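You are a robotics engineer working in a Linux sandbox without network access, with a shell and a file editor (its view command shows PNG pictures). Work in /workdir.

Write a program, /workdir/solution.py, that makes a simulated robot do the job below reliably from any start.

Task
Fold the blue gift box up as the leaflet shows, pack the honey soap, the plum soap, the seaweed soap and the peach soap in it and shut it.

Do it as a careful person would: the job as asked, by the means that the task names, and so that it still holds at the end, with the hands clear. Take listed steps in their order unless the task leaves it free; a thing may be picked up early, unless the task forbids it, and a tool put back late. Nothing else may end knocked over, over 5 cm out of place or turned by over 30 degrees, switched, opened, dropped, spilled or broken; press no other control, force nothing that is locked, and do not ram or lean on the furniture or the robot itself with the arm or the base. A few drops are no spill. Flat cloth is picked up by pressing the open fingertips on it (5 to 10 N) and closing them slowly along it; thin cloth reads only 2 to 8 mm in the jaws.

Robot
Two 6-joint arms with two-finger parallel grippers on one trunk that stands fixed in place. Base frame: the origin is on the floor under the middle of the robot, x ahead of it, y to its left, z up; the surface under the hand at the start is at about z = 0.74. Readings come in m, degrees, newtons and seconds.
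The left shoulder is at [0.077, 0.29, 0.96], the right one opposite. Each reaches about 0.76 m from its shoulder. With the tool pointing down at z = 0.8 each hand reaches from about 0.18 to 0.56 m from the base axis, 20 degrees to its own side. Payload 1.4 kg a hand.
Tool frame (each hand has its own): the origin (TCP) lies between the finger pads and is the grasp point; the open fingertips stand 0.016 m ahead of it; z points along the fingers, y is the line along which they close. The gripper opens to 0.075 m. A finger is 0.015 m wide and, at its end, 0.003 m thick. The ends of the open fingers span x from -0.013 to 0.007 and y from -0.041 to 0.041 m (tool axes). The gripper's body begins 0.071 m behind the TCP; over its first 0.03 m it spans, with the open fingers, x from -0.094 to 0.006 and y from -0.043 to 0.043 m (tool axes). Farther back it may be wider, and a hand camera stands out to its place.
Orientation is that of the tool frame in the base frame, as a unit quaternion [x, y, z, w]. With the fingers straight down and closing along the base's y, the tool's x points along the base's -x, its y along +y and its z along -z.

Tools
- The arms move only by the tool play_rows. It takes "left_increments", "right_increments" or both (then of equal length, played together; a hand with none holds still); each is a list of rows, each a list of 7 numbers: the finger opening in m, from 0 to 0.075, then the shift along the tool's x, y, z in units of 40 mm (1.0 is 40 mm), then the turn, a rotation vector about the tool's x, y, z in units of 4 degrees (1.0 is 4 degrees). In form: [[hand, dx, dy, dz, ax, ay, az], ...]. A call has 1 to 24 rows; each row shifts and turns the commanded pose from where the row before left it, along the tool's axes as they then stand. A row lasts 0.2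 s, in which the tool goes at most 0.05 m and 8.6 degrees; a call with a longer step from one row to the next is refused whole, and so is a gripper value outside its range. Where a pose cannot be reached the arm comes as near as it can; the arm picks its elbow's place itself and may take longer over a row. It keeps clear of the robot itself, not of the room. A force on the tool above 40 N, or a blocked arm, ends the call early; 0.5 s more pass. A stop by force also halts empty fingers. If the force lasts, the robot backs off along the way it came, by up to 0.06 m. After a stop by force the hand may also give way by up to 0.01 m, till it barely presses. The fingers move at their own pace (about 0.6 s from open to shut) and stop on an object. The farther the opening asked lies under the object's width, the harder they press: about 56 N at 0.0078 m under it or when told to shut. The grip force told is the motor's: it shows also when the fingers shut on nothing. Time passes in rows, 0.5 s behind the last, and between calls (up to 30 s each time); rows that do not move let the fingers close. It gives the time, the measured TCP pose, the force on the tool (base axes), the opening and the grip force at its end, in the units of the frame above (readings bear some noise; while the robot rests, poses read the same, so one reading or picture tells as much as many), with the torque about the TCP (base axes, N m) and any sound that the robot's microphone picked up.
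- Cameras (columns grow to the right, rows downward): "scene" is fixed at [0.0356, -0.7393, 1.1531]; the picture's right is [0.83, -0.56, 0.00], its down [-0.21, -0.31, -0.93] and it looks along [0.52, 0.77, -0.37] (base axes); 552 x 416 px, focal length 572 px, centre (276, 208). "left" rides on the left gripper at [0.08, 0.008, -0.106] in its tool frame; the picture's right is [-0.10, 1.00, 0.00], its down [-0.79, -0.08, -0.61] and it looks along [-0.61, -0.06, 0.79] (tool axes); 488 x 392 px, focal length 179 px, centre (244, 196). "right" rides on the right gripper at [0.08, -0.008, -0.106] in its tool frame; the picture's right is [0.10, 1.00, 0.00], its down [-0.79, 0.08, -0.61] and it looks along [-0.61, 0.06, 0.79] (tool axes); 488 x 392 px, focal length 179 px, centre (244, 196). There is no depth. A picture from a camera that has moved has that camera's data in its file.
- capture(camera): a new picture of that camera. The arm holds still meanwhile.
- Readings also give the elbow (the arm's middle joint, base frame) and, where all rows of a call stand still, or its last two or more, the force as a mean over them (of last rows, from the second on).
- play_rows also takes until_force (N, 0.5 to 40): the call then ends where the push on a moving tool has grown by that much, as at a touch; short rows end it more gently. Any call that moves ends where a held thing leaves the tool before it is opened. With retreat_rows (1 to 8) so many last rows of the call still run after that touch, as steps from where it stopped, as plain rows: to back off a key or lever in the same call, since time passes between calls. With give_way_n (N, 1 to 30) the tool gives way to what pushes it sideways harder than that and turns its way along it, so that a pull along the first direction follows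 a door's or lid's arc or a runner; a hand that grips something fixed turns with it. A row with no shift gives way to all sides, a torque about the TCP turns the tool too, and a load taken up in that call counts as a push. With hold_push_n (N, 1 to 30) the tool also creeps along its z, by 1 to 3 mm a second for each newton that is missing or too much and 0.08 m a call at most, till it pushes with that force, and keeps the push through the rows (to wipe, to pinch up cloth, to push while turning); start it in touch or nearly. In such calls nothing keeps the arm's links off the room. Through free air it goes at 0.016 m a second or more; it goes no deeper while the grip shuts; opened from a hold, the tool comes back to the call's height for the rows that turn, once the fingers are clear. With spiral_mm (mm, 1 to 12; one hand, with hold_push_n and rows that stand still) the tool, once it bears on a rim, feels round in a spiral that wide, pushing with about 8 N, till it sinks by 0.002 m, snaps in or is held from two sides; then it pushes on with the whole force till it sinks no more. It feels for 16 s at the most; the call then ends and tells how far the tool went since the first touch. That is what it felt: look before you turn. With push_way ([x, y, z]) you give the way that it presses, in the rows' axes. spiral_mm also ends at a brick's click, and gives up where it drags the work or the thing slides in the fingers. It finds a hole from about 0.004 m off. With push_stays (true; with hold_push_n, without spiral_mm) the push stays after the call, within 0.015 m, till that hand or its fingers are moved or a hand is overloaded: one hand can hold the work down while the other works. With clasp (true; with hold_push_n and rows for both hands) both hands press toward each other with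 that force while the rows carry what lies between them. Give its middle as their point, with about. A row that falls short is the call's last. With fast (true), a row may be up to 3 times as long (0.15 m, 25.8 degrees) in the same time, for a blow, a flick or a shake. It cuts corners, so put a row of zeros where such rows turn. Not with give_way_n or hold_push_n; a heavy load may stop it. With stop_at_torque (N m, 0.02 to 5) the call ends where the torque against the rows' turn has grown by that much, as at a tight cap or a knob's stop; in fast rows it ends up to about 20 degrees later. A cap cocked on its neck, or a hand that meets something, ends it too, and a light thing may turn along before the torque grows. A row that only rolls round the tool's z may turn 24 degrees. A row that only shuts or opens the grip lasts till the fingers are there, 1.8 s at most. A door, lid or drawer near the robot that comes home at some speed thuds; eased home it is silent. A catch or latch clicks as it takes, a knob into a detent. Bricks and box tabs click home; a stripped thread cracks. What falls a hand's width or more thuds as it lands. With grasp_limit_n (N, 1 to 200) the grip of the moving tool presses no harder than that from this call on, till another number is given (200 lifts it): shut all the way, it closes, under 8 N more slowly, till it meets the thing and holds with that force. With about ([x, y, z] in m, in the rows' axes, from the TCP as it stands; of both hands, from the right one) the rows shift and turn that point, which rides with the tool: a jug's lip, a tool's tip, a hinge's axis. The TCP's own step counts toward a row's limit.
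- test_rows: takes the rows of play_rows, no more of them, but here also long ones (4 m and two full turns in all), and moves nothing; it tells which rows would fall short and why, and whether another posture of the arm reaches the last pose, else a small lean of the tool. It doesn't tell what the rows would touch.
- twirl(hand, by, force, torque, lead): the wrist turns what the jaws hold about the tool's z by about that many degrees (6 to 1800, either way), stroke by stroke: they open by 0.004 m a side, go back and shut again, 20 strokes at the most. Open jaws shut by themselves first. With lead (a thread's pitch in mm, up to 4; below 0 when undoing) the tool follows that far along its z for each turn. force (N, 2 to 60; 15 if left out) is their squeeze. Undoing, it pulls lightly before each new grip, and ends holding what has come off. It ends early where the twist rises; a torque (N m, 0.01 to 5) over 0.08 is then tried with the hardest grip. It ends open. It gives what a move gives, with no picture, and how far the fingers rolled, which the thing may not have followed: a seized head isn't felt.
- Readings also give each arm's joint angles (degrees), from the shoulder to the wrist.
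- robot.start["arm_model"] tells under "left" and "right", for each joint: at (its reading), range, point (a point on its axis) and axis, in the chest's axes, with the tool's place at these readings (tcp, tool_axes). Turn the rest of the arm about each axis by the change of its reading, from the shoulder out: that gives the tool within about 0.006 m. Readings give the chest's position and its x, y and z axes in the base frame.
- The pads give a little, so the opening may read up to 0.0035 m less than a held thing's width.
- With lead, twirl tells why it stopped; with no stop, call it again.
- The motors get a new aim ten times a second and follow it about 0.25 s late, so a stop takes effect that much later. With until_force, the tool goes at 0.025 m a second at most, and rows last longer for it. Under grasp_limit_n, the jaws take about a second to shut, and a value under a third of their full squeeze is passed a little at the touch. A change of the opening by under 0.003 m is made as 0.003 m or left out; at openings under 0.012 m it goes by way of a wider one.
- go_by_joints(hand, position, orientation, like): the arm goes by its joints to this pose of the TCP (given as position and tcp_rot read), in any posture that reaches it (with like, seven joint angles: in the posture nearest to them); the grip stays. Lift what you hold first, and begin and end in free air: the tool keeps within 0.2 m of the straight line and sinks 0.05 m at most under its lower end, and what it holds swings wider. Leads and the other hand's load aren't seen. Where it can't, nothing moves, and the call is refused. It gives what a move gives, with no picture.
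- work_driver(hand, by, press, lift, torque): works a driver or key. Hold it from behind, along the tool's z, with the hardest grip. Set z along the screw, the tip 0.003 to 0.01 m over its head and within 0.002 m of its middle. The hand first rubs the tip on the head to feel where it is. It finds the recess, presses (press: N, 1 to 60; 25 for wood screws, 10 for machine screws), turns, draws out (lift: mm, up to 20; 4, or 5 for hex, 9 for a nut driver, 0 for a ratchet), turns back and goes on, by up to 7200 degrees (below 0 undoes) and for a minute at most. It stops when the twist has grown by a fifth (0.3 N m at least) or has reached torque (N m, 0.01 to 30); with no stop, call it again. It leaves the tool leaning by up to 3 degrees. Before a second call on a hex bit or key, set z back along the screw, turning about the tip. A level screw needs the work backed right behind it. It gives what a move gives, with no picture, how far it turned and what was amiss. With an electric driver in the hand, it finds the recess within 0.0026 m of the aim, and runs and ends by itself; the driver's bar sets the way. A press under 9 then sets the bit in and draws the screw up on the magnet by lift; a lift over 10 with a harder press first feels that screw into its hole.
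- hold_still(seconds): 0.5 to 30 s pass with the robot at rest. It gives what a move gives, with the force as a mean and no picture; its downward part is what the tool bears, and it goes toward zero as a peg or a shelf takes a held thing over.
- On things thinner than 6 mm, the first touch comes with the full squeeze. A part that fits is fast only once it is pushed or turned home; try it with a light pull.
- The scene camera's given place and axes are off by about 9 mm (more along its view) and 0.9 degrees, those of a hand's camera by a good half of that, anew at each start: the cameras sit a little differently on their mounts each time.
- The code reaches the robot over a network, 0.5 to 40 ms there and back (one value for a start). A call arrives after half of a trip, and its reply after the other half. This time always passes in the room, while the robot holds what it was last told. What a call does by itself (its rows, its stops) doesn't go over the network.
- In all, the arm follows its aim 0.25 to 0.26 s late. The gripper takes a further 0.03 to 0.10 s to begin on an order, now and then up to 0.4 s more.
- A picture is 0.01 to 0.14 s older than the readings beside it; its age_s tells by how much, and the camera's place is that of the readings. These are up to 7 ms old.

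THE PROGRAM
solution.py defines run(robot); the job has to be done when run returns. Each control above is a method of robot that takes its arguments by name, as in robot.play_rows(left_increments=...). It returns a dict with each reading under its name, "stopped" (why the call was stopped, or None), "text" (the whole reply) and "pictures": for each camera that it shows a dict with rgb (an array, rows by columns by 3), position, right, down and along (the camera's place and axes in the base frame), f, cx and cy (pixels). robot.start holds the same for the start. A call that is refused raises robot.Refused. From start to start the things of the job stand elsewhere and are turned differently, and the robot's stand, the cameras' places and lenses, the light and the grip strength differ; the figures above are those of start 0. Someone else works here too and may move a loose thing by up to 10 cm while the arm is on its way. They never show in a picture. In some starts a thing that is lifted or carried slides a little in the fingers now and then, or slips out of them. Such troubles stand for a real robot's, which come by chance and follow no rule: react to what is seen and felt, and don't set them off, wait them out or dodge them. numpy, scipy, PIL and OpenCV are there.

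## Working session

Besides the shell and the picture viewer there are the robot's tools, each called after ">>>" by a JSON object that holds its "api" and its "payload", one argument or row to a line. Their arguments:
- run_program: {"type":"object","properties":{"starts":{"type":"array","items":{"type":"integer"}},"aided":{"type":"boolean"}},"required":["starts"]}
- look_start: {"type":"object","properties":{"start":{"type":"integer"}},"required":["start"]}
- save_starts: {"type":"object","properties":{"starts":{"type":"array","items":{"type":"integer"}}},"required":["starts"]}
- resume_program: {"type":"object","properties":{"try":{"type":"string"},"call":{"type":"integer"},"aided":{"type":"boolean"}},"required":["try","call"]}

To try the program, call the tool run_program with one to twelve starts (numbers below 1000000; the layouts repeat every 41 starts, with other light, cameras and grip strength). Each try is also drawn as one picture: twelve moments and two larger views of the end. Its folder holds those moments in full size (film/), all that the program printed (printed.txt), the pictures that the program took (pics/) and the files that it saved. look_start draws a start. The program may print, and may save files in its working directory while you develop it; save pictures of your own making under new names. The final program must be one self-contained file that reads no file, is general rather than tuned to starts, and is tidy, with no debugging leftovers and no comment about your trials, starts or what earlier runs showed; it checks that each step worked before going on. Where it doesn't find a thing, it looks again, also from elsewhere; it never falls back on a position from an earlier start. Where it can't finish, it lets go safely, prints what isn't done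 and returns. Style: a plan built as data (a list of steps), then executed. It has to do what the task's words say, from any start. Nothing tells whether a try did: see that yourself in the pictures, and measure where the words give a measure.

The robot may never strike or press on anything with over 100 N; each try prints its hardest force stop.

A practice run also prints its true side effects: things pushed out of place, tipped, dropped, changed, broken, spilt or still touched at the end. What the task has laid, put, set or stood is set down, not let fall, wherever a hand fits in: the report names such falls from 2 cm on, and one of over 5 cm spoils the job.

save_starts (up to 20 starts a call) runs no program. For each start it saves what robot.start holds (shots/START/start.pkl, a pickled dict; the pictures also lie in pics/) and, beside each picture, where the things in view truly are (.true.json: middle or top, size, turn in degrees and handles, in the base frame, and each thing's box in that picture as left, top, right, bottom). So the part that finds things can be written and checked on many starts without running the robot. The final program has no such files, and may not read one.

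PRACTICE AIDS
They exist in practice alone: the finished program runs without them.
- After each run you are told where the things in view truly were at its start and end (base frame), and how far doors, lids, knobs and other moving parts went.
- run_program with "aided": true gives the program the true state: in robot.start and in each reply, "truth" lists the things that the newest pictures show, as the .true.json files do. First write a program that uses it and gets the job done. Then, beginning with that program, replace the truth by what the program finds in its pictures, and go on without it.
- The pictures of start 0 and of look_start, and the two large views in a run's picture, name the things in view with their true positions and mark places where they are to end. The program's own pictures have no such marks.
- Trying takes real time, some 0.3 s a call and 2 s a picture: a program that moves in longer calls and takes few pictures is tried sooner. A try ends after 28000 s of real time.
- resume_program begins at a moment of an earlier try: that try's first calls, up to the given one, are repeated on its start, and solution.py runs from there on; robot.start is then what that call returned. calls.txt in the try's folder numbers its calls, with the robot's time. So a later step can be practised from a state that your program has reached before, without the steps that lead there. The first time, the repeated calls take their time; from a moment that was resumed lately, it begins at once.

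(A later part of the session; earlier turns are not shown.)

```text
start 6281: the program ran to its end; ended at 831 s after 545 calls; force stops 0; side effects: none; picture: runs/125_start6281/film.png
truly, at the start (base frame, m): blue gift box middle [0.444, 0.04, 0.75], turned -90.0 degrees; honey soap middle [0.616, 0.274, 0.758], turned 46.0 degrees; blue gift box inside top [0.448, 0.04, 0.751], turned -90.0 degrees; plum soap middle [0.419, -0.224, 0.758], turned -10.0 degrees; seaweed soap middle [0.455, 0.388, 0.758], turned 130.0 degrees; peach soap middle [0.596, -0.22, 0.758], turned 47.0 degrees; blue gift box left front ear middle [0.36, 0.158, 0.75], turned to -0.0 degrees (shut 90.0, open 0.0); blue gift box front wall middle [0.358, 0.04, 0.75], turned to 0.0 degrees (shut 90.0, open 0.0); blue gift box right front ear middle [0.36, -0.078, 0.75], turned to -0.0 degrees (shut 90.0, open 0.0); blue gift box left outer wall middle [0.444, 0.166, 0.75], turned to 0.0 degrees (shut 90.0, open 0.0); blue gift box left wall top middle [0.444, 0.198, 0.75], turned to -0.0 degrees (shut 90.0, open 0.0); blue gift box left inner wall middle [0.444, 0.23, 0.75], turned to -0.0 degrees (shut 90.0, open 0.0); blue gift box right outer wall middle [0.444, -0.086, 0.75], turned to 0.0 degrees (shut 90.0, open 0.0); blue gift box right wall top middle [0.444, -0.118, 0.75], turned to -0.0 degrees (shut 90.0, open 0.0); blue gift box right inner wall middle [0.444, -0.15, 0.75], turned to -0.0 degrees (shut 90.0, open 0.0); blue gift box left back ear middle [0.528, 0.158, 0.75], turned to 0.0 degrees (shut 90.0, open 0.0)
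truly, at the end (base frame, m): blue gift box right wall top middle [0.393, -0.085, 0.81], turned to 87.4 degrees (shut 90.0, open 0.0); blue gift box left wall top middle [0.383, 0.102, 0.81], turned to 86.9 degrees (shut 90.0, open 0.0); blue gift box right outer wall middle [0.394, -0.087, 0.78], turned to 89.6 degrees (shut 90.0, open 0.0); blue gift box right lid wing middle [0.393, -0.079, 0.785], turned to 89.1 degrees (shut 90.0, open 0.0); blue gift box right inner wall middle [0.393, -0.082, 0.781], turned to 91.9 degrees (shut 90.0, open 0.0); blue gift box left outer wall middle [0.383, 0.104, 0.78], turned to 89.6 degrees (shut 90.0, open 0.0); blue gift box left lid wing middle [0.383, 0.096, 0.785], turned to 89.2 degrees (shut 90.0, open 0.0); blue gift box left inner wall middle [0.383, 0.099, 0.781], turned to 92.4 degrees (shut 90.0, open 0.0); blue gift box lid middle [0.389, 0.009, 0.808], turned to 91.5 degrees (shut 90.0, open 0.0); blue gift box tuck flap middle [0.334, 0.006, 0.779], turned to 88.0 degrees (shut 90.0, open 0.0); blue gift box front wall middle [0.332, 0.005, 0.78], turned to 89.3 degrees (shut 90.0, open 0.0); gift box work board middle [0.528, 0.04, 0.744], turned -90.0 degrees
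truly, parts that move: blue gift box left front ear turns from 90 (shut) to 0 (open) degrees: -0 at the start, -77.1 to 172 on the way, 89.5 at the end; blue gift box front wall turns from 90 (shut) to 0 (open) degrees: 0 at the start, 0 to 165.1 on the way, 89.3 at the end; blue gift box right front ear turns from 90 (shut) to 0 (open) degrees: -0 at the start, -77.1 to 172 on the way, 89.5 at the end; blue gift box left outer wall turns from 90 (shut) to 0 (open) degrees: 0 at the start, 0 to 90.5 on the way, 89.6 at the end; blue gift box left wall top turns from 90 (shut) to 0 (open) degrees: -0 at the start, -0.3 to 88.2 on the way, 86.9 at the end; blue gift box left inner wall turns from 90 (shut) to 0 (open) degrees: -0 at the start, -0 to 131.6 on the way, 92.4 at the end; blue gift box right outer wall turns from 90 (shut) to 0 (open) degrees: 0 at the start, 0 to 90.5 on the way, 89.6 at the end; blue gift box right wall top turns from 90 (shut) to 0 (open) degrees: -0 at the start, -0.3 to 88.6 on the way, 87.4 at the end
The box is folded, packed and shut.

start 6323: the program ran to its end; ended at 801 s after 528 calls; force stops 0; side effects: none; picture: runs/125_start6323/film.png
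truly, at the start (base frame, m): blue gift box middle [0.444, 0.04, 0.75], turned -90.0 degrees; honey soap middle [0.593, 0.247, 0.758], turned -168.0 degrees; blue gift box inside top [0.448, 0.04, 0.751], turned -90.0 degrees; plum soap middle [0.591, -0.195, 0.758], turned 50.0 degrees; seaweed soap middle [0.569, 0.38, 0.758], turned -136.0 degrees; peach soap middle [0.385, -0.225, 0.758], turned 141.0 degrees; blue gift box left front ear middle [0.36, 0.158, 0.75], turned to -0.0 degrees (shut 90.0, open 0.0); blue gift box front wall middle [0.358, 0.04, 0.75], turned to 0.0 degrees (shut 90.0, open 0.0); blue gift box left outer wall middle [0.444, 0.166, 0.75], turned to 0.0 degrees (shut 90.0, open 0.0); blue gift box left wall top middle [0.444, 0.198, 0.75], turned to -0.0 degrees (shut 90.0, open 0.0); blue gift box left inner wall middle [0.444, 0.23, 0.75], turned to -0.0 degrees (shut 90.0, open 0.0); blue gift box left back ear middle [0.528, 0.158, 0.75], turned to 0.0 degrees (shut 90.0, open 0.0); blue gift box right front ear middle [0.36, -0.078, 0.75], turned to -0.0 degrees (shut 90.0, open 0.0); blue gift box back wall middle [0.53, 0.04, 0.75], turned to -0.0 degrees (shut 90.0, open 0.0); gift box work board middle [0.528, 0.04, 0.744], turned -90.0 degrees; blue gift box right outer wall middle [0.444, -0.086, 0.75], turned to 0.0 degrees (shut 90.0, open 0.0)
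truly, at the end (base frame, m): blue gift box left wall top middle [0.395, 0.088, 0.81], turned to 87.2 degrees (shut 90.0, open 0.0); blue gift box right wall top middle [0.391, -0.099, 0.81], turned to 93.4 degrees (shut 90.0, open 0.0); blue gift box left outer wall middle [0.395, 0.091, 0.78], turned to 89.6 degrees (shut 90.0, open 0.0); blue gift box right outer wall middle [0.391, -0.101, 0.78], turned to 89.6 degrees (shut 90.0, open 0.0); blue gift box left lid wing middle [0.395, 0.082, 0.785], turned to 89.4 degrees (shut 90.0, open 0.0); blue gift box left inner wall middle [0.395, 0.085, 0.781], turned to 92.1 degrees (shut 90.0, open 0.0); blue gift box right lid wing middle [0.391, -0.093, 0.785], turned to 89.0 degrees (shut 90.0, open 0.0); blue gift box right inner wall middle [0.391, -0.096, 0.78], turned to 85.9 degrees (shut 90.0, open 0.0); blue gift box lid middle [0.393, -0.005, 0.808], turned to 91.2 degrees (shut 90.0, open 0.0); gift box work board middle [0.528, 0.04, 0.744], turned -90.0 degrees; blue gift box tuck flap middle [0.339, -0.004, 0.779], turned to 88.4 degrees (shut 90.0, open 0.0); blue gift box front wall middle [0.337, -0.004, 0.78], turned to 89.3 degrees (shut 90.0, open 0.0)
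truly, parts that move: blue gift box left front ear turns from 90 (shut) to 0 (open) degrees: -0 at the start, -77.9 to 172 on the way, 89.5 at the end; blue gift box front wall turns from 90 (shut) to 0 (open) degrees: 0 at the start, 0 to 165.5 on the way, 89.3 at the end; blue gift box left outer wall turns from 90 (shut) to 0 (open) degrees: 0 at the start, 0 to 90.5 on the way, 89.6 at the end; blue gift box left wall top turns from 90 (shut) to 0 (open) degrees: -0 at the start, -0.2 to 88.5 on the way, 87.2 at the end; blue gift box left inner wall turns from 90 (shut) to 0 (open) degrees: -0 at the start, -0 to 138.7 on the way, 92.1 at the end; blue gift box left back ear turns from 90 (shut) to 0 (open) degrees: 0 at the start, -2.9 to 172 on the way, 89.5 at the end; blue gift box right front ear turns from 90 (shut) to 0 (open) degrees: -0 at the start, -77.9 to 172 on the way, 89.5 at the end; blue gift box back wall turns from 90 (shut) to 0 (open) degrees: -0 at the start, -0 to 116.9 on the way, 91.3 at the end
The box is folded, packed and shut.

start 6366: the program ran to its end; ended at 847 s after 557 calls; force stops 1, the hardest at 40 N; side effects: none; picture: runs/125_start6366/film.png
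truly, at the start (base frame, m): blue gift box middle [0.535, 0.091, 0.75], turned 31.0 degrees; honey soap middle [0.34, 0.463, 0.758], turned 38.0 degrees; blue gift box inside top [0.533, 0.095, 0.751], turned 31.0 degrees; plum soap middle [0.565, -0.121, 0.758], turned -82.0 degrees; seaweed soap middle [0.503, 0.539, 0.758], turned -9.0 degrees; peach soap middle [0.61, -0.192, 0.758], turned 87.0 degrees; blue gift box left lid wing middle [0.353, 0.184, 0.75], turned to 0.0 degrees (shut 90.0, open 0.0); blue gift box tuck flap middle [0.407, 0.309, 0.75], turned to 0.0 degrees (shut 90.0, open 0.0); blue gift box lid middle [0.448, 0.238, 0.75], turned to 0.0 degrees (shut 90.0, open 0.0); blue gift box left back ear middle [0.39, 0.104, 0.75], turned to 0.0 degrees (shut 90.0, open 0.0); blue gift box back wall middle [0.491, 0.165, 0.75], turned to -0.0 degrees (shut 90.0, open 0.0); blue gift box right lid wing middle [0.542, 0.296, 0.75], turned to 0.0 degrees (shut 90.0, open 0.0); blue gift box left outer wall middle [0.426, 0.027, 0.75], turned to 0.0 degrees (shut 90.0, open 0.0); gift box work board middle [0.528, 0.14, 0.744], turned -90.0 degrees; blue gift box left wall top middle [0.399, 0.011, 0.75], turned to -0.0 degrees (shut 90.0, open 0.0); blue gift box left inner wall middle [0.371, -0.005, 0.75], turned to -0.0 degrees (shut 90.0, open 0.0)
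truly, at the end (base frame, m): blue gift box left wall top middle [0.39, 0.095, 0.81], turned to 86.0 degrees (shut 90.0, open 0.0); blue gift box right wall top middle [0.381, -0.092, 0.81], turned to 93.1 degrees (shut 90.0, open 0.0); blue gift box left outer wall middle [0.39, 0.097, 0.78], turned to 89.6 degrees (shut 90.0, open 0.0); blue gift box left lid wing middle [0.39, 0.089, 0.785], turned to 89.0 degrees (shut 90.0, open 0.0); blue gift box right outer wall middle [0.381, -0.094, 0.78], turned to 89.6 degrees (shut 90.0, open 0.0); blue gift box left inner wall middle [0.39, 0.092, 0.781], turned to 93.3 degrees (shut 90.0, open 0.0); blue gift box right lid wing middle [0.381, -0.086, 0.785], turned to 89.0 degrees (shut 90.0, open 0.0); blue gift box right inner wall middle [0.381, -0.089, 0.78], turned to 86.2 degrees (shut 90.0, open 0.0); gift box work board middle [0.528, 0.14, 0.744], turned -90.0 degrees; blue gift box lid middle [0.386, 0.001, 0.808], turned to 91.5 degrees (shut 90.0, open 0.0); blue gift box tuck flap middle [0.332, 0.004, 0.779], turned to 88.0 degrees (shut 90.0, open 0.0); blue gift box front wall middle [0.329, 0.004, 0.78], turned to 89.3 degrees (shut 90.0, open 0.0)
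truly, parts that move: blue gift box left lid wing turns from 90 (shut) to 0 (open) degrees: 0 at the start, 0 to 172 on the way, 89 at the end; blue gift box tuck flap turns from 90 (shut) to 0 (open) degrees: 0 at the start, -1.3 to 121.4 on the way, 88 at the end; blue gift box lid turns from 90 (shut) to 0 (open) degrees: 0 at the start, -20.8 to 91.5 on the way, 91.5 at the end; blue gift box left back ear turns from 90 (shut) to 0 (open) degrees: 0 at the start, -1.3 to 172 on the way, 89.5 at the end; blue gift box back wall turns from 90 (shut) to 0 (open) degrees: -0 at the start, -0.1 to 137.9 on the way, 90.7 at the end; blue gift box right lid wing turns from 90 (shut) to 0 (open) degrees: 0 at the start, -68.8 to 172 on the way, 89 at the end; blue gift box left outer wall turns from 90 (shut) to 0 (open) degrees: 0 at the start, 0 to 90.5 on the way, 89.6 at the end; blue gift box left wall top turns from 90 (shut) to 0 (open) degrees: -0 at the start, -0.3 to 87.3 on the way, 86 at the end
The box is folded, packed and shut.

start 6408: the program ran to its end; ended at 848 s after 558 calls; force stops 1, the hardest at 40 N; side effects: none; picture: runs/125_start6408/film.png
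truly, at the start (base frame, m): blue gift box middle [0.344, 0.14, 0.75], turned -90.0 degrees; honey soap middle [0.436, 0.338, 0.758], turned -27.0 degrees; blue gift box inside top [0.348, 0.14, 0.751], turned -90.0 degrees; plum soap middle [0.226, -0.179, 0.758], turned -140.0 degrees; seaweed soap middle [0.447, 0.517, 0.758], turned 63.0 degrees; peach soap middle [0.358, -0.182, 0.758], turned 113.0 degrees; blue gift box left front ear middle [0.26, 0.258, 0.75], turned to -0.0 degrees (shut 90.0, open 0.0); blue gift box left outer wall middle [0.344, 0.266, 0.75], turned to 0.0 degrees (shut 90.0, open 0.0); blue gift box left wall top middle [0.344, 0.298, 0.75], turned to -0.0 degrees (shut 90.0, open 0.0); blue gift box left inner wall middle [0.344, 0.33, 0.75], turned to -0.0 degrees (shut 90.0, open 0.0); blue gift box right front ear middle [0.26, 0.022, 0.75], turned to -0.0 degrees (shut 90.0, open 0.0); blue gift box right wall top middle [0.344, -0.018, 0.75], turned to -0.0 degrees (shut 90.0, open 0.0); blue gift box right outer wall middle [0.344, 0.014, 0.75], turned to 0.0 degrees (shut 90.0, open 0.0); blue gift box right inner wall middle [0.344, -0.05, 0.75], turned to -0.0 degrees (shut 90.0, open 0.0); blue gift box front wall middle [0.258, 0.14, 0.75], turned to 0.0 degrees (shut 90.0, open 0.0); blue gift box left back ear middle [0.428, 0.258, 0.75], turned to 0.0 degrees (shut 90.0, open 0.0)
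truly, at the end (base frame, m): blue gift box left wall top middle [0.388, 0.101, 0.81], turned to 95.8 degrees (shut 90.0, open 0.0); blue gift box left outer wall middle [0.389, 0.103, 0.78], turned to 89.6 degrees (shut 90.0, open 0.0); blue gift box left lid wing middle [0.387, 0.095, 0.785], turned to 89.0 degrees (shut 90.0, open 0.0); blue gift box left inner wall middle [0.388, 0.098, 0.78], turned to 83.5 degrees (shut 90.0, open 0.0); gift box work board middle [0.428, 0.14, 0.744], turned -90.0 degrees; blue gift box right wall top middle [0.364, -0.085, 0.81], turned to 93.5 degrees (shut 90.0, open 0.0); blue gift box right outer wall middle [0.364, -0.088, 0.78], turned to 89.6 degrees (shut 90.0, open 0.0); blue gift box right lid wing middle [0.365, -0.079, 0.785], turned to 89.3 degrees (shut 90.0, open 0.0); blue gift box right inner wall middle [0.364, -0.082, 0.78], turned to 85.9 degrees (shut 90.0, open 0.0); blue gift box lid middle [0.377, 0.008, 0.808], turned to 91.5 degrees (shut 90.0, open 0.0); blue gift box back wall middle [0.431, 0.001, 0.78], turned to 90.7 degrees (shut 90.0, open 0.0); blue gift box tuck flap middle [0.323, 0.015, 0.779], turned to 88.0 degrees (shut 90.0, open 0.0); blue gift box front wall middle [0.32, 0.015, 0.78], turned to 89.4 degrees (shut 90.0, open 0.0); gift box leaflet middle [0.781, 0.024, 0.873], turned -90.0 degrees
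truly, parts that move: blue gift box left front ear turns from 90 (shut) to 0 (open) degrees: -0 at the start, -78.5 to 172 on the way, 89.5 at the end; blue gift box left outer wall turns from 90 (shut) to 0 (open) degrees: 0 at the start, 0 to 90.4 on the way, 89.6 at the end; blue gift box left wall top turns from 90 (shut) to 0 (open) degrees: -0 at the start, -0.2 to 96.9 on the way, 95.8 at the end; blue gift box left inner wall turns from 90 (shut) to 0 (open) degrees: -0 at the start, -0 to 136.4 on the way, 83.5 at the end; blue gift box right front ear turns from 90 (shut) to 0 (open) degrees: -0 at the start, -78.5 to 172 on the way, 89.5 at the end; blue gift box right wall top turns from 90 (shut) to 0 (open) degrees: -0 at the start, -0.3 to 95.8 on the way, 93.5 at the end; blue gift box right outer wall turns from 90 (shut) to 0 (open) degrees: 0 at the start, 0 to 90.5 on the way, 89.6 at the end; blue gift box right inner wall turns from 90 (shut) to 0 (open) degrees: -0 at the start, -0 to 128.1 on the way, 85.9 at the end
The box is folded, packed and shut.

start 6450: the program ran to its end; ended at 841 s after 554 calls; force stops 0; side effects: none; picture: runs/125_start6450/film.png
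truly, at the start (base frame, m): blue gift box middle [0.444, 0.04, 0.75], turned -90.0 degrees; honey soap middle [0.345, 0.276, 0.758], turned -93.0 degrees; blue gift box inside top [0.448, 0.04, 0.751], turned -90.0 degrees; plum soap middle [0.372, -0.298, 0.758], turned -63.0 degrees; seaweed soap middle [0.548, 0.267, 0.758], turned -67.0 degrees; peach soap middle [0.571, -0.275, 0.758], turned -142.0 degrees; blue gift box right front ear middle [0.36, -0.078, 0.75], turned to -0.0 degrees (shut 90.0, open 0.0); blue gift box right inner wall middle [0.444, -0.15, 0.75], turned to -0.0 degrees (shut 90.0, open 0.0); blue gift box right wall top middle [0.444, -0.118, 0.75], turned to -0.0 degrees (shut 90.0, open 0.0); blue gift box right outer wall middle [0.444, -0.086, 0.75], turned to 0.0 degrees (shut 90.0, open 0.0); blue gift box left front ear middle [0.36, 0.158, 0.75], turned to -0.0 degrees (shut 90.0, open 0.0); blue gift box front wall middle [0.358, 0.04, 0.75], turned to 0.0 degrees (shut 90.0, open 0.0); blue gift box right back ear middle [0.528, -0.078, 0.75], turned to 0.0 degrees (shut 90.0, open 0.0); blue gift box left outer wall middle [0.444, 0.166, 0.75], turned to 0.0 degrees (shut 90.0, open 0.0); blue gift box left wall top middle [0.444, 0.198, 0.75], turned to -0.0 degrees (shut 90.0, open 0.0); blue gift box left inner wall middle [0.444, 0.23, 0.75], turned to -0.0 degrees (shut 90.0, open 0.0)
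truly, at the end (base frame, m): blue gift box right wall top middle [0.4, -0.096, 0.81], turned to 87.9 degrees (shut 90.0, open 0.0); blue gift box left wall top middle [0.393, 0.092, 0.81], turned to 89.2 degrees (shut 90.0, open 0.0); blue gift box right outer wall middle [0.4, -0.098, 0.78], turned to 89.6 degrees (shut 90.0, open 0.0); blue gift box right lid wing middle [0.399, -0.09, 0.785], turned to 89.0 degrees (shut 90.0, open 0.0); blue gift box right inner wall middle [0.4, -0.093, 0.781], turned to 91.4 degrees (shut 90.0, open 0.0); blue gift box left outer wall middle [0.393, 0.094, 0.78], turned to 89.6 degrees (shut 90.0, open 0.0); blue gift box left lid wing middle [0.393, 0.086, 0.785], turned to 89.0 degrees (shut 90.0, open 0.0); blue gift box left inner wall middle [0.393, 0.089, 0.781], turned to 90.1 degrees (shut 90.0, open 0.0); blue gift box lid middle [0.397, -0.002, 0.808], turned to 91.5 degrees (shut 90.0, open 0.0); gift box work board middle [0.528, 0.04, 0.744], turned -90.0 degrees; blue gift box tuck flap middle [0.342, -0.004, 0.779], turned to 88.0 degrees (shut 90.0, open 0.0); blue gift box front wall middle [0.34, -0.004, 0.78], turned to 89.3 degrees (shut 90.0, open 0.0)
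truly, parts that move: blue gift box right front ear turns from 90 (shut) to 0 (open) degrees: -0 at the start, -77.1 to 172 on the way, 89.5 at the end; blue gift box right inner wall turns from 90 (shut) to 0 (open) degrees: -0 at the start, -0 to 128.4 on the way, 91.4 at the end; blue gift box right wall top turns from 90 (shut) to 0 (open) degrees: -0 at the start, -0.3 to 89.1 on the way, 87.9 at the end; blue gift box right outer wall turns from 90 (shut) to 0 (open) degrees: 0 at the start, 0 to 90.5 on the way, 89.6 at the end; blue gift box left front ear turns from 90 (shut) to 0 (open) degrees: -0 at the start, -77.1 to 172 on the way, 89.5 at the end; blue gift box front wall turns from 90 (shut) to 0 (open) degrees: 0 at the start, 0 to 165.2 on the way, 89.3 at the end; blue gift box right back ear turns from 90 (shut) to 0 (open) degrees: 0 at the start, -1.9 to 172 on the way, 89.5 at the end; blue gift box left outer wall turns from 90 (shut) to 0 (open) degrees: 0 at the start, 0 to 90.5 on the way, 89.6 at the end
Trying to fold the right back ear in, the right back ear stands at 35 degrees.
The box is folded, packed and shut.

start 6509: the program ran to its end; ended at 794 s after 532 calls; force stops 0; side effects: none; picture: runs/125_start6509/film.png
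truly, at the start (base frame, m): blue gift box middle [0.41, 0.145, 0.75], turned -161.0 degrees; honey soap middle [0.43, 0.366, 0.758], turned 156.0 degrees; blue gift box inside top [0.411, 0.141, 0.751], turned -161.0 degrees; plum soap middle [0.282, -0.288, 0.758], turned -115.0 degrees; seaweed soap middle [0.289, 0.483, 0.758], turned -178.0 degrees; peach soap middle [0.459, -0.273, 0.758], turned 87.0 degrees; blue gift box front wall middle [0.381, 0.226, 0.75], turned to 0.0 degrees (shut 90.0, open 0.0); blue gift box right front ear middle [0.27, 0.185, 0.75], turned to -0.0 degrees (shut 90.0, open 0.0); blue gift box right outer wall middle [0.291, 0.103, 0.75], turned to 0.0 degrees (shut 90.0, open 0.0); blue gift box right wall top middle [0.261, 0.093, 0.75], turned to -0.0 degrees (shut 90.0, open 0.0); blue gift box right inner wall middle [0.231, 0.082, 0.75], turned to -0.0 degrees (shut 90.0, open 0.0); blue gift box left front ear middle [0.493, 0.264, 0.75], turned to -0.0 degrees (shut 90.0, open 0.0); gift box work board middle [0.428, 0.09, 0.744], turned -90.0 degrees; blue gift box right back ear middle [0.327, 0.026, 0.75], turned to 0.0 degrees (shut 90.0, open 0.0); blue gift box back wall middle [0.439, 0.064, 0.75], turned to -0.0 degrees (shut 90.0, open 0.0); blue gift box left outer wall middle [0.529, 0.187, 0.75], turned to 0.0 degrees (shut 90.0, open 0.0)
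truly, at the end (base frame, m): blue gift box right wall top middle [0.389, -0.092, 0.81], turned to 87.2 degrees (shut 90.0, open 0.0); blue gift box left wall top middle [0.386, 0.095, 0.81], turned to 86.5 degrees (shut 90.0, open 0.0); blue gift box right outer wall middle [0.389, -0.095, 0.78], turned to 89.6 degrees (shut 90.0, open 0.0); blue gift box right lid wing middle [0.389, -0.087, 0.785], turned to 89.0 degrees (shut 90.0, open 0.0); blue gift box right inner wall middle [0.389, -0.09, 0.781], turned to 92.1 degrees (shut 90.0, open 0.0); blue gift box left outer wall middle [0.386, 0.097, 0.78], turned to 89.6 degrees (shut 90.0, open 0.0); blue gift box left lid wing middle [0.386, 0.089, 0.785], turned to 89.0 degrees (shut 90.0, open 0.0); blue gift box left inner wall middle [0.386, 0.092, 0.781], turned to 92.8 degrees (shut 90.0, open 0.0); gift box work board middle [0.428, 0.09, 0.744], turned -90.0 degrees; blue gift box lid middle [0.388, 0.001, 0.808], turned to 91.5 degrees (shut 90.0, open 0.0); blue gift box back wall middle [0.443, 0.002, 0.78], turned to 90.7 degrees (shut 90.0, open 0.0); blue gift box front wall middle [0.331, 0.0, 0.78], turned to 89.3 degrees (shut 90.0, open 0.0); gift box leaflet middle [0.79, 0.044, 0.873], turned -91.0 degrees
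truly, parts that move: blue gift box front wall turns from 90 (shut) to 0 (open) degrees: 0 at the start, 0 to 165.3 on the way, 89.3 at the end; blue gift box right front ear turns from 90 (shut) to 0 (open) degrees: -0 at the start, -77.6 to 172 on the way, 89.5 at the end; blue gift box right outer wall turns from 90 (shut) to 0 (open) degrees: 0 at the start, 0 to 90.5 on the way, 89.6 at the end; blue gift box right wall top turns from 90 (shut) to 0 (open) degrees: -0 at the start, -0.1 to 88.3 on the way, 87.2 at the end; blue gift box right inner wall turns from 90 (shut) to 0 (open) degrees: -0 at the start, -0 to 130.3 on the way, 92.1 at the end; blue gift box left front ear turns from 90 (shut) to 0 (open) degrees: -0 at the start, -77.6 to 172 on the way, 89.5 at the end; blue gift box right back ear turns from 90 (shut) to 0 (open) degrees: 0 at the start, -0.3 to 172 on the way, 89.5 at the end; blue gift box back wall turns from 90 (shut) to 0 (open) degrees: -0 at the start, -0 to 137.2 on the way, 90.7 at the end
The box is folded, packed and shut.
```

```bash
cd /workdir; python dev/packed.py 125
```

```text
(no output)
```

View /workdir/v/a.png

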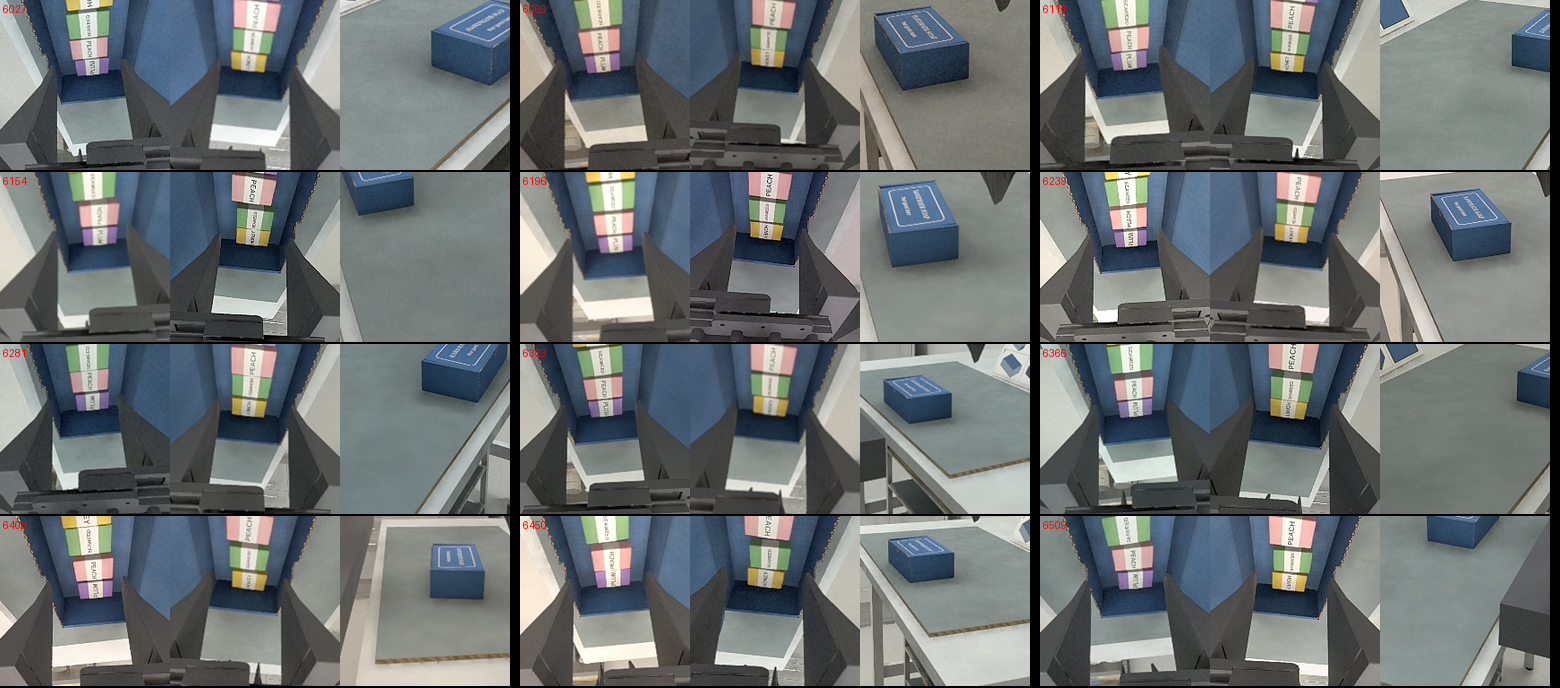

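>>> {"api": "run_program", "payload": {
  "starts": [7026,7068,7111,7153,7196,7238,7280,7323,7365,7407,7449,7499]
}}

```text
start 7026: the program ran to its end; ended at 816 s after 534 calls; force stops 0; side effects: none; picture: runs/126_start7026/film.png
truly, at the start (base frame, m): blue gift box middle [0.344, -0.06, 0.75], turned -90.0 degrees; honey soap middle [0.409, 0.201, 0.758], turned 102.0 degrees; blue gift box inside top [0.348, -0.06, 0.751], turned -90.0 degrees; plum soap middle [0.44, -0.326, 0.758], turned -158.0 degrees; seaweed soap middle [0.385, 0.31, 0.758], turned 104.0 degrees; peach soap middle [0.419, -0.425, 0.758], turned -175.0 degrees; blue gift box left front ear middle [0.26, 0.058, 0.75], turned to -0.0 degrees (shut 90.0, open 0.0); blue gift box right inner wall middle [0.344, -0.25, 0.75], turned to -0.0 degrees (shut 90.0, open 0.0); blue gift box right wall top middle [0.344, -0.218, 0.75], turned to -0.0 degrees (shut 90.0, open 0.0); blue gift box right outer wall middle [0.344, -0.186, 0.75], turned to 0.0 degrees (shut 90.0, open 0.0); blue gift box left outer wall middle [0.344, 0.066, 0.75], turned to 0.0 degrees (shut 90.0, open 0.0); blue gift box right back ear middle [0.428, -0.178, 0.75], turned to 0.0 degrees (shut 90.0, open 0.0); blue gift box left wall top middle [0.344, 0.098, 0.75], turned to -0.0 degrees (shut 90.0, open 0.0); blue gift box front wall middle [0.258, -0.06, 0.75], turned to 0.0 degrees (shut 90.0, open 0.0); blue gift box left inner wall middle [0.344, 0.13, 0.75], turned to -0.0 degrees (shut 90.0, open 0.0); blue gift box right front ear middle [0.26, -0.178, 0.75], turned to -0.0 degrees (shut 90.0, open 0.0)
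truly, at the end (base frame, m): blue gift box right wall top middle [0.387, -0.094, 0.81], turned to 87.8 degrees (shut 90.0, open 0.0); blue gift box left wall top middle [0.389, 0.093, 0.81], turned to 87.6 degrees (shut 90.0, open 0.0); blue gift box right outer wall middle [0.387, -0.096, 0.78], turned to 89.6 degrees (shut 90.0, open 0.0); blue gift box left outer wall middle [0.389, 0.096, 0.78], turned to 89.6 degrees (shut 90.0, open 0.0); blue gift box right lid wing middle [0.387, -0.088, 0.785], turned to 89.4 degrees (shut 90.0, open 0.0); blue gift box left lid wing middle [0.389, 0.087, 0.785], turned to 89.0 degrees (shut 90.0, open 0.0); blue gift box right inner wall middle [0.387, -0.091, 0.781], turned to 91.5 degrees (shut 90.0, open 0.0); blue gift box left inner wall middle [0.389, 0.09, 0.781], turned to 91.7 degrees (shut 90.0, open 0.0); gift box work board middle [0.428, -0.06, 0.744], turned -90.0 degrees; blue gift box lid middle [0.388, 0.0, 0.808], turned to 91.5 degrees (shut 90.0, open 0.0); blue gift box tuck flap middle [0.334, 0.0, 0.779], turned to 88.0 degrees (shut 90.0, open 0.0); blue gift box front wall middle [0.332, 0.0, 0.78], turned to 89.4 degrees (shut 90.0, open 0.0); gift box leaflet middle [0.788, -0.029, 0.873], turned -94.0 degrees
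truly, parts that move: blue gift box left front ear turns from 90 (shut) to 0 (open) degrees: -0 at the start, -77.6 to 172 on the way, 89.5 at the end; blue gift box right inner wall turns from 90 (shut) to 0 (open) degrees: -0 at the start, -0 to 129 on the way, 91.5 at the end; blue gift box right wall top turns from 90 (shut) to 0 (open) degrees: -0 at the start, -0.2 to 88.8 on the way, 87.8 at the end; blue gift box right outer wall turns from 90 (shut) to 0 (open) degrees: 0 at the start, 0 to 90.4 on the way, 89.6 at the end; blue gift box left outer wall turns from 90 (shut) to 0 (open) degrees: 0 at the start, 0 to 90.5 on the way, 89.6 at the end; blue gift box right back ear turns from 90 (shut) to 0 (open) degrees: 0 at the start, -4.3 to 172 on the way, 89.5 at the end; blue gift box left wall top turns from 90 (shut) to 0 (open) degrees: -0 at the start, -0.2 to 88.9 on the way, 87.6 at the end; blue gift box front wall turns from 90 (shut) to 0 (open) degrees: 0 at the start, 0 to 165.4 on the way, 89.4 at the end
The box is folded, packed and shut.

start 7068: the program ran to its end; ended at 831 s after 545 calls; force stops 0; side effects: none; picture: runs/126_start7068/film.png
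truly, at the start (base frame, m): blue gift box middle [0.451, 0.089, 0.75], turned -151.0 degrees; honey soap middle [0.463, 0.41, 0.758], turned -83.0 degrees; blue gift box inside top [0.453, 0.086, 0.751], turned -151.0 degrees; plum soap middle [0.284, -0.217, 0.758], turned -68.0 degrees; seaweed soap middle [0.337, 0.308, 0.758], turned -139.0 degrees; peach soap middle [0.448, -0.31, 0.758], turned 106.0 degrees; blue gift box right inner wall middle [0.284, -0.002, 0.75], turned to -0.0 degrees (shut 90.0, open 0.0); blue gift box right wall top middle [0.312, 0.013, 0.75], turned to -0.0 degrees (shut 90.0, open 0.0); blue gift box right outer wall middle [0.34, 0.029, 0.75], turned to 0.0 degrees (shut 90.0, open 0.0); blue gift box right back ear middle [0.388, -0.041, 0.75], turned to 0.0 degrees (shut 90.0, open 0.0); blue gift box front wall middle [0.41, 0.164, 0.75], turned to 0.0 degrees (shut 90.0, open 0.0); blue gift box right front ear middle [0.307, 0.107, 0.75], turned to -0.0 degrees (shut 90.0, open 0.0); blue gift box right lid wing middle [0.437, -0.115, 0.75], turned to 0.0 degrees (shut 90.0, open 0.0); blue gift box left front ear middle [0.514, 0.22, 0.75], turned to -0.0 degrees (shut 90.0, open 0.0); blue gift box back wall middle [0.492, 0.014, 0.75], turned to -0.0 degrees (shut 90.0, open 0.0); gift box work board middle [0.478, 0.04, 0.744], turned -90.0 degrees
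truly, at the end (base frame, m): blue gift box left wall top middle [0.372, 0.101, 0.81], turned to 90.3 degrees (shut 90.0, open 0.0); blue gift box right wall top middle [0.374, -0.086, 0.81], turned to 86.5 degrees (shut 90.0, open 0.0); blue gift box left outer wall middle [0.372, 0.103, 0.78], turned to 89.6 degrees (shut 90.0, open 0.0); blue gift box right outer wall middle [0.374, -0.089, 0.78], turned to 89.6 degrees (shut 90.0, open 0.0); blue gift box left lid wing middle [0.372, 0.095, 0.785], turned to 89.0 degrees (shut 90.0, open 0.0); blue gift box right lid wing middle [0.374, -0.08, 0.785], turned to 89.4 degrees (shut 90.0, open 0.0); blue gift box left inner wall middle [0.372, 0.098, 0.78], turned to 89.0 degrees (shut 90.0, open 0.0); blue gift box right inner wall middle [0.374, -0.084, 0.781], turned to 92.8 degrees (shut 90.0, open 0.0); blue gift box lid middle [0.373, 0.007, 0.808], turned to 91.5 degrees (shut 90.0, open 0.0); blue gift box back wall middle [0.429, 0.008, 0.78], turned to 90.7 degrees (shut 90.0, open 0.0); gift box work board middle [0.478, 0.04, 0.744], turned -90.0 degrees; blue gift box front wall middle [0.317, 0.007, 0.78], turned to 89.3 degrees (shut 90.0, open 0.0)
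truly, parts that move: blue gift box right inner wall turns from 90 (shut) to 0 (open) degrees: -0 at the start, -0 to 128.9 on the way, 92.8 at the end; blue gift box right wall top turns from 90 (shut) to 0 (open) degrees: -0 at the start, -0.3 to 87.8 on the way, 86.5 at the end; blue gift box right outer wall turns from 90 (shut) to 0 (open) degrees: 0 at the start, 0 to 90.5 on the way, 89.6 at the end; blue gift box right back ear turns from 90 (shut) to 0 (open) degrees: 0 at the start, 0 to 172 on the way, 89.5 at the end; blue gift box front wall turns from 90 (shut) to 0 (open) degrees: 0 at the start, 0 to 165.2 on the way, 89.3 at the end; blue gift box right front ear turns from 90 (shut) to 0 (open) degrees: -0 at the start, -77.4 to 172 on the way, 89.5 at the end; blue gift box right lid wing turns from 90 (shut) to 0 (open) degrees: 0 at the start, -71.3 to 172 on the way, 89.4 at the end; blue gift box left front ear turns from 90 (shut) to 0 (open) degrees: -0 at the start, -77.4 to 172 on the way, 89.5 at the end
The box is folded, packed and shut.

start 7111: the program ran to its end; ended at 798 s after 528 calls; force stops 1, the hardest at 40 N; side effects: none; picture: runs/126_start7111/film.png
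truly, at the start (base frame, m): blue gift box middle [0.394, 0.04, 0.75], turned -90.0 degrees; honey soap middle [0.407, 0.422, 0.758], turned -142.0 degrees; blue gift box inside top [0.398, 0.04, 0.751], turned -90.0 degrees; plum soap middle [0.303, -0.264, 0.758], turned 176.0 degrees; seaweed soap middle [0.523, 0.336, 0.758], turned 36.0 degrees; peach soap middle [0.548, -0.184, 0.758], turned 7.0 degrees; blue gift box right front ear middle [0.31, -0.078, 0.75], turned to -0.0 degrees (shut 90.0, open 0.0); blue gift box left front ear middle [0.31, 0.158, 0.75], turned to -0.0 degrees (shut 90.0, open 0.0); blue gift box left outer wall middle [0.394, 0.166, 0.75], turned to 0.0 degrees (shut 90.0, open 0.0); blue gift box left wall top middle [0.394, 0.198, 0.75], turned to -0.0 degrees (shut 90.0, open 0.0); blue gift box front wall middle [0.308, 0.04, 0.75], turned to 0.0 degrees (shut 90.0, open 0.0); blue gift box left inner wall middle [0.394, 0.23, 0.75], turned to -0.0 degrees (shut 90.0, open 0.0); blue gift box right outer wall middle [0.394, -0.086, 0.75], turned to 0.0 degrees (shut 90.0, open 0.0); blue gift box right wall top middle [0.394, -0.118, 0.75], turned to -0.0 degrees (shut 90.0, open 0.0); blue gift box right inner wall middle [0.394, -0.15, 0.75], turned to -0.0 degrees (shut 90.0, open 0.0); blue gift box left back ear middle [0.478, 0.158, 0.75], turned to 0.0 degrees (shut 90.0, open 0.0)
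truly, at the end (base frame, m): blue gift box left wall top middle [0.388, 0.094, 0.81], turned to 89.7 degrees (shut 90.0, open 0.0); blue gift box right wall top middle [0.374, -0.093, 0.81], turned to 86.1 degrees (shut 90.0, open 0.0); blue gift box left outer wall middle [0.388, 0.097, 0.78], turned to 89.6 degrees (shut 90.0, open 0.0); blue gift box left lid wing middle [0.387, 0.088, 0.785], turned to 89.0 degrees (shut 90.0, open 0.0); blue gift box left inner wall middle [0.388, 0.091, 0.781], turned to 89.6 degrees (shut 90.0, open 0.0); blue gift box right outer wall middle [0.374, -0.095, 0.78], turned to 89.6 degrees (shut 90.0, open 0.0); blue gift box right lid wing middle [0.374, -0.087, 0.785], turned to 89.5 degrees (shut 90.0, open 0.0); blue gift box right inner wall middle [0.374, -0.09, 0.781], turned to 93.2 degrees (shut 90.0, open 0.0); blue gift box lid middle [0.381, 0.001, 0.808], turned to 91.5 degrees (shut 90.0, open 0.0); gift box work board middle [0.478, 0.04, 0.744], turned -90.0 degrees; blue gift box back wall middle [0.436, -0.003, 0.78], turned to 90.7 degrees (shut 90.0, open 0.0); blue gift box tuck flap middle [0.327, 0.005, 0.779], turned to 88.0 degrees (shut 90.0, open 0.0); blue gift box front wall middle [0.325, 0.005, 0.78], turned to 89.4 degrees (shut 90.0, open 0.0); gift box leaflet middle [0.832, 0.095, 0.873], turned -93.0 degrees
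truly, parts that move: blue gift box right front ear turns from 90 (shut) to 0 (open) degrees: -0 at the start, -78.1 to 172 on the way, 89.5 at the end; blue gift box left front ear turns from 90 (shut) to 0 (open) degrees: -0 at the start, -78.1 to 172 on the way, 89.5 at the end; blue gift box left outer wall turns from 90 (shut) to 0 (open) degrees: 0 at the start, 0 to 90.5 on the way, 89.6 at the end; blue gift box left wall top turns from 90 (shut) to 0 (open) degrees: -0 at the start, -0.3 to 90.9 on the way, 89.7 at the end; blue gift box front wall turns from 90 (shut) to 0 (open) degrees: 0 at the start, 0 to 165.4 on the way, 89.4 at the end; blue gift box left inner wall turns from 90 (shut) to 0 (open) degrees: -0 at the start, -0 to 134.4 on the way, 89.6 at the end; blue gift box right outer wall turns from 90 (shut) to 0 (open) degrees: 0 at the start, 0 to 90.5 on the way, 89.6 at the end; blue gift box right wall top turns from 90 (shut) to 0 (open) degrees: -0 at the start, -0.2 to 87.4 on the way, 86.1 at the end
The box is folded, packed and shut.

start 7153: the program ran to its end; ended at 762 s after 504 calls; force stops 0; side effects: none; picture: runs/126_start7153/film.png
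truly, at the start (base frame, m): blue gift box middle [0.444, 0.04, 0.75], turned -90.0 degrees; honey soap middle [0.366, 0.344, 0.758], turned 147.0 degrees; blue gift box inside top [0.448, 0.04, 0.751], turned -90.0 degrees; plum soap middle [0.62, -0.285, 0.758], turned -64.0 degrees; seaweed soap middle [0.523, 0.3, 0.758], turned -129.0 degrees; peach soap middle [0.419, -0.265, 0.758], turned 68.0 degrees; blue gift box right front ear middle [0.36, -0.078, 0.75], turned to -0.0 degrees (shut 90.0, open 0.0); blue gift box right outer wall middle [0.444, -0.086, 0.75], turned to 0.0 degrees (shut 90.0, open 0.0); blue gift box right wall top middle [0.444, -0.118, 0.75], turned to -0.0 degrees (shut 90.0, open 0.0); blue gift box front wall middle [0.358, 0.04, 0.75], turned to 0.0 degrees (shut 90.0, open 0.0); blue gift box right inner wall middle [0.444, -0.15, 0.75], turned to -0.0 degrees (shut 90.0, open 0.0); blue gift box right back ear middle [0.528, -0.078, 0.75], turned to 0.0 degrees (shut 90.0, open 0.0); blue gift box back wall middle [0.53, 0.04, 0.75], turned to -0.0 degrees (shut 90.0, open 0.0); gift box work board middle [0.528, 0.04, 0.744], turned -90.0 degrees; blue gift box left front ear middle [0.36, 0.158, 0.75], turned to -0.0 degrees (shut 90.0, open 0.0); blue gift box left outer wall middle [0.444, 0.166, 0.75], turned to 0.0 degrees (shut 90.0, open 0.0)
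truly, at the end (base frame, m): blue gift box left wall top middle [0.377, 0.1, 0.81], turned to 86.1 degrees (shut 90.0, open 0.0); blue gift box right wall top middle [0.382, -0.088, 0.81], turned to 89.9 degrees (shut 90.0, open 0.0); blue gift box left outer wall middle [0.377, 0.102, 0.78], turned to 89.6 degrees (shut 90.0, open 0.0); blue gift box right outer wall middle [0.382, -0.09, 0.78], turned to 89.6 degrees (shut 90.0, open 0.0); blue gift box left lid wing middle [0.377, 0.094, 0.785], turned to 89.0 degrees (shut 90.0, open 0.0); blue gift box left inner wall middle [0.377, 0.097, 0.781], turned to 93.2 degrees (shut 90.0, open 0.0); blue gift box right lid wing middle [0.382, -0.082, 0.785], turned to 89.0 degrees (shut 90.0, open 0.0); blue gift box right inner wall middle [0.382, -0.085, 0.781], turned to 89.5 degrees (shut 90.0, open 0.0); blue gift box lid middle [0.38, 0.006, 0.808], turned to 91.5 degrees (shut 90.0, open 0.0); gift box work board middle [0.528, 0.04, 0.744], turned -90.0 degrees; blue gift box tuck flap middle [0.326, 0.005, 0.779], turned to 88.0 degrees (shut 90.0, open 0.0); blue gift box front wall middle [0.323, 0.005, 0.78], turned to 89.3 degrees (shut 90.0, open 0.0)
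truly, parts that move: blue gift box right front ear turns from 90 (shut) to 0 (open) degrees: -0 at the start, -78.1 to 172 on the way, 89.5 at the end; blue gift box right outer wall turns from 90 (shut) to 0 (open) degrees: 0 at the start, 0 to 90.5 on the way, 89.6 at the end; blue gift box right wall top turns from 90 (shut) to 0 (open) degrees: -0 at the start, -0.3 to 90.9 on the way, 89.9 at the end; blue gift box front wall turns from 90 (shut) to 0 (open) degrees: 0 at the start, 0 to 165.4 on the way, 89.3 at the end; blue gift box right inner wall turns from 90 (shut) to 0 (open) degrees: -0 at the start, -0 to 129.6 on the way, 89.5 at the end; blue gift box right back ear turns from 90 (shut) to 0 (open) degrees: 0 at the start, -2.9 to 172 on the way, 89.5 at the end; blue gift box back wall turns from 90 (shut) to 0 (open) degrees: -0 at the start, -0 to 139.4 on the way, 91.3 at the end; blue gift box left front ear turns from 90 (shut) to 0 (open) degrees: -0 at the start, -78.1 to 172 on the way, 89.5 at the end
The box is folded, packed and shut.

start 7196: the program ran to its end; ended at 836 s after 542 calls; force stops 1, the hardest at 40 N; side effects: none; picture: runs/126_start7196/film.png
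truly, at the start (base frame, m): blue gift box middle [0.344, 0.09, 0.75], turned -90.0 degrees; honey soap middle [0.436, 0.333, 0.758], turned -46.0 degrees; blue gift box inside top [0.348, 0.09, 0.751], turned -90.0 degrees; plum soap middle [0.236, -0.124, 0.758], turned 148.0 degrees; seaweed soap middle [0.423, 0.484, 0.758], turned -26.0 degrees; peach soap middle [0.49, -0.2, 0.758], turned -46.0 degrees; blue gift box right front ear middle [0.26, -0.028, 0.75], turned to -0.0 degrees (shut 90.0, open 0.0); blue gift box right outer wall middle [0.344, -0.036, 0.75], turned to 0.0 degrees (shut 90.0, open 0.0); blue gift box right wall top middle [0.344, -0.068, 0.75], turned to -0.0 degrees (shut 90.0, open 0.0); blue gift box right inner wall middle [0.344, -0.1, 0.75], turned to -0.0 degrees (shut 90.0, open 0.0); blue gift box front wall middle [0.258, 0.09, 0.75], turned to 0.0 degrees (shut 90.0, open 0.0); blue gift box right back ear middle [0.428, -0.028, 0.75], turned to 0.0 degrees (shut 90.0, open 0.0); blue gift box left front ear middle [0.26, 0.208, 0.75], turned to -0.0 degrees (shut 90.0, open 0.0); blue gift box left outer wall middle [0.344, 0.216, 0.75], turned to 0.0 degrees (shut 90.0, open 0.0); blue gift box left wall top middle [0.344, 0.248, 0.75], turned to -0.0 degrees (shut 90.0, open 0.0); blue gift box back wall middle [0.43, 0.09, 0.75], turned to -0.0 degrees (shut 90.0, open 0.0)
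truly, at the end (base frame, m): blue gift box left wall top middle [0.399, 0.098, 0.81], turned to 86.8 degrees (shut 90.0, open 0.0); blue gift box right wall top middle [0.398, -0.089, 0.81], turned to 86.7 degrees (shut 90.0, open 0.0); blue gift box left outer wall middle [0.399, 0.1, 0.78], turned to 89.6 degrees (shut 90.0, open 0.0); blue gift box left lid wing middle [0.398, 0.092, 0.785], turned to 89.0 degrees (shut 90.0, open 0.0); blue gift box left inner wall middle [0.399, 0.095, 0.781], turned to 92.5 degrees (shut 90.0, open 0.0); blue gift box right outer wall middle [0.398, -0.092, 0.78], turned to 89.6 degrees (shut 90.0, open 0.0); blue gift box right lid wing middle [0.397, -0.083, 0.785], turned to 89.7 degrees (shut 90.0, open 0.0); blue gift box right inner wall middle [0.398, -0.087, 0.781], turned to 92.6 degrees (shut 90.0, open 0.0); gift box work board middle [0.428, 0.09, 0.744], turned -90.0 degrees; blue gift box lid middle [0.399, 0.004, 0.808], turned to 91.5 degrees (shut 90.0, open 0.0); blue gift box tuck flap middle [0.344, 0.005, 0.779], turned to 88.0 degrees (shut 90.0, open 0.0); blue gift box front wall middle [0.342, 0.005, 0.78], turned to 89.3 degrees (shut 90.0, open 0.0); gift box leaflet middle [0.791, 0.066, 0.873], turned -88.0 degrees
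truly, parts that move: blue gift box right front ear turns from 90 (shut) to 0 (open) degrees: -0 at the start, -77.6 to 172 on the way, 89.5 at the end; blue gift box right outer wall turns from 90 (shut) to 0 (open) degrees: 0 at the start, 0 to 90.4 on the way, 89.6 at the end; blue gift box right wall top turns from 90 (shut) to 0 (open) degrees: -0 at the start, -0.3 to 87.9 on the way, 86.7 at the end; blue gift box right inner wall turns from 90 (shut) to 0 (open) degrees: -0 at the start, -0 to 127 on the way, 92.6 at the end; blue gift box front wall turns from 90 (shut) to 0 (open) degrees: 0 at the start, 0 to 165.3 on the way, 89.3 at the end; blue gift box right back ear turns from 90 (shut) to 0 (open) degrees: 0 at the start, -1.6 to 172 on the way, 89.5 at the end; blue gift box left front ear turns from 90 (shut) to 0 (open) degrees: -0 at the start, -77.6 to 172 on the way, 89.5 at the end; blue gift box left outer wall turns from 90 (shut) to 0 (open) degrees: 0 at the start, 0 to 90.4 on the way, 89.6 at the end
The box is folded, packed and shut.

start 7238: the program ran to its end; ended at 782 s after 518 calls; force stops 1, the hardest at 40 N; side effects: none; picture: runs/126_start7238/film.png
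truly, at the start (base frame, m): blue gift box middle [0.372, -0.006, 0.75], turned -131.0 degrees; honey soap middle [0.261, 0.189, 0.758], turned -130.0 degrees; blue gift box inside top [0.375, -0.009, 0.751], turned -131.0 degrees; plum soap middle [0.298, -0.335, 0.758], turned 73.0 degrees; seaweed soap middle [0.466, 0.386, 0.758], turned 32.0 degrees; peach soap middle [0.415, -0.368, 0.758], turned -169.0 degrees; blue gift box front wall middle [0.307, 0.05, 0.75], turned to 0.0 degrees (shut 90.0, open 0.0); blue gift box left front ear middle [0.386, 0.138, 0.75], turned to -0.0 degrees (shut 90.0, open 0.0); blue gift box right outer wall middle [0.288, -0.101, 0.75], turned to 0.0 degrees (shut 90.0, open 0.0); blue gift box right wall top middle [0.267, -0.125, 0.75], turned to -0.0 degrees (shut 90.0, open 0.0); blue gift box right back ear middle [0.357, -0.151, 0.75], turned to 0.0 degrees (shut 90.0, open 0.0); blue gift box right inner wall middle [0.246, -0.149, 0.75], turned to -0.0 degrees (shut 90.0, open 0.0); blue gift box left outer wall middle [0.455, 0.088, 0.75], turned to 0.0 degrees (shut 90.0, open 0.0); blue gift box right front ear middle [0.23, -0.039, 0.75], turned to -0.0 degrees (shut 90.0, open 0.0); blue gift box left wall top middle [0.476, 0.112, 0.75], turned to -0.0 degrees (shut 90.0, open 0.0); gift box work board middle [0.431, -0.005, 0.744], turned -90.0 degrees
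truly, at the end (base frame, m): blue gift box left wall top middle [0.368, 0.095, 0.81], turned to 93.6 degrees (shut 90.0, open 0.0); blue gift box right wall top middle [0.36, -0.093, 0.81], turned to 86.8 degrees (shut 90.0, open 0.0); blue gift box left outer wall middle [0.368, 0.097, 0.78], turned to 89.6 degrees (shut 90.0, open 0.0); blue gift box left lid wing middle [0.367, 0.089, 0.785], turned to 89.0 degrees (shut 90.0, open 0.0); blue gift box left inner wall middle [0.368, 0.092, 0.78], turned to 85.7 degrees (shut 90.0, open 0.0); blue gift box right outer wall middle [0.36, -0.095, 0.78], turned to 89.6 degrees (shut 90.0, open 0.0); blue gift box right lid wing middle [0.36, -0.087, 0.785], turned to 89.4 degrees (shut 90.0, open 0.0); blue gift box right inner wall middle [0.36, -0.09, 0.781], turned to 92.5 degrees (shut 90.0, open 0.0); blue gift box lid middle [0.364, 0.001, 0.808], turned to 91.5 degrees (shut 90.0, open 0.0); blue gift box back wall middle [0.419, -0.001, 0.78], turned to 90.7 degrees (shut 90.0, open 0.0); gift box work board middle [0.431, -0.005, 0.744], turned -90.0 degrees; blue gift box tuck flap middle [0.31, 0.003, 0.779], turned to 88.0 degrees (shut 90.0, open 0.0); blue gift box front wall middle [0.308, 0.003, 0.78], turned to 89.4 degrees (shut 90.0, open 0.0); gift box leaflet middle [0.784, 0.013, 0.873], turned -87.0 degrees
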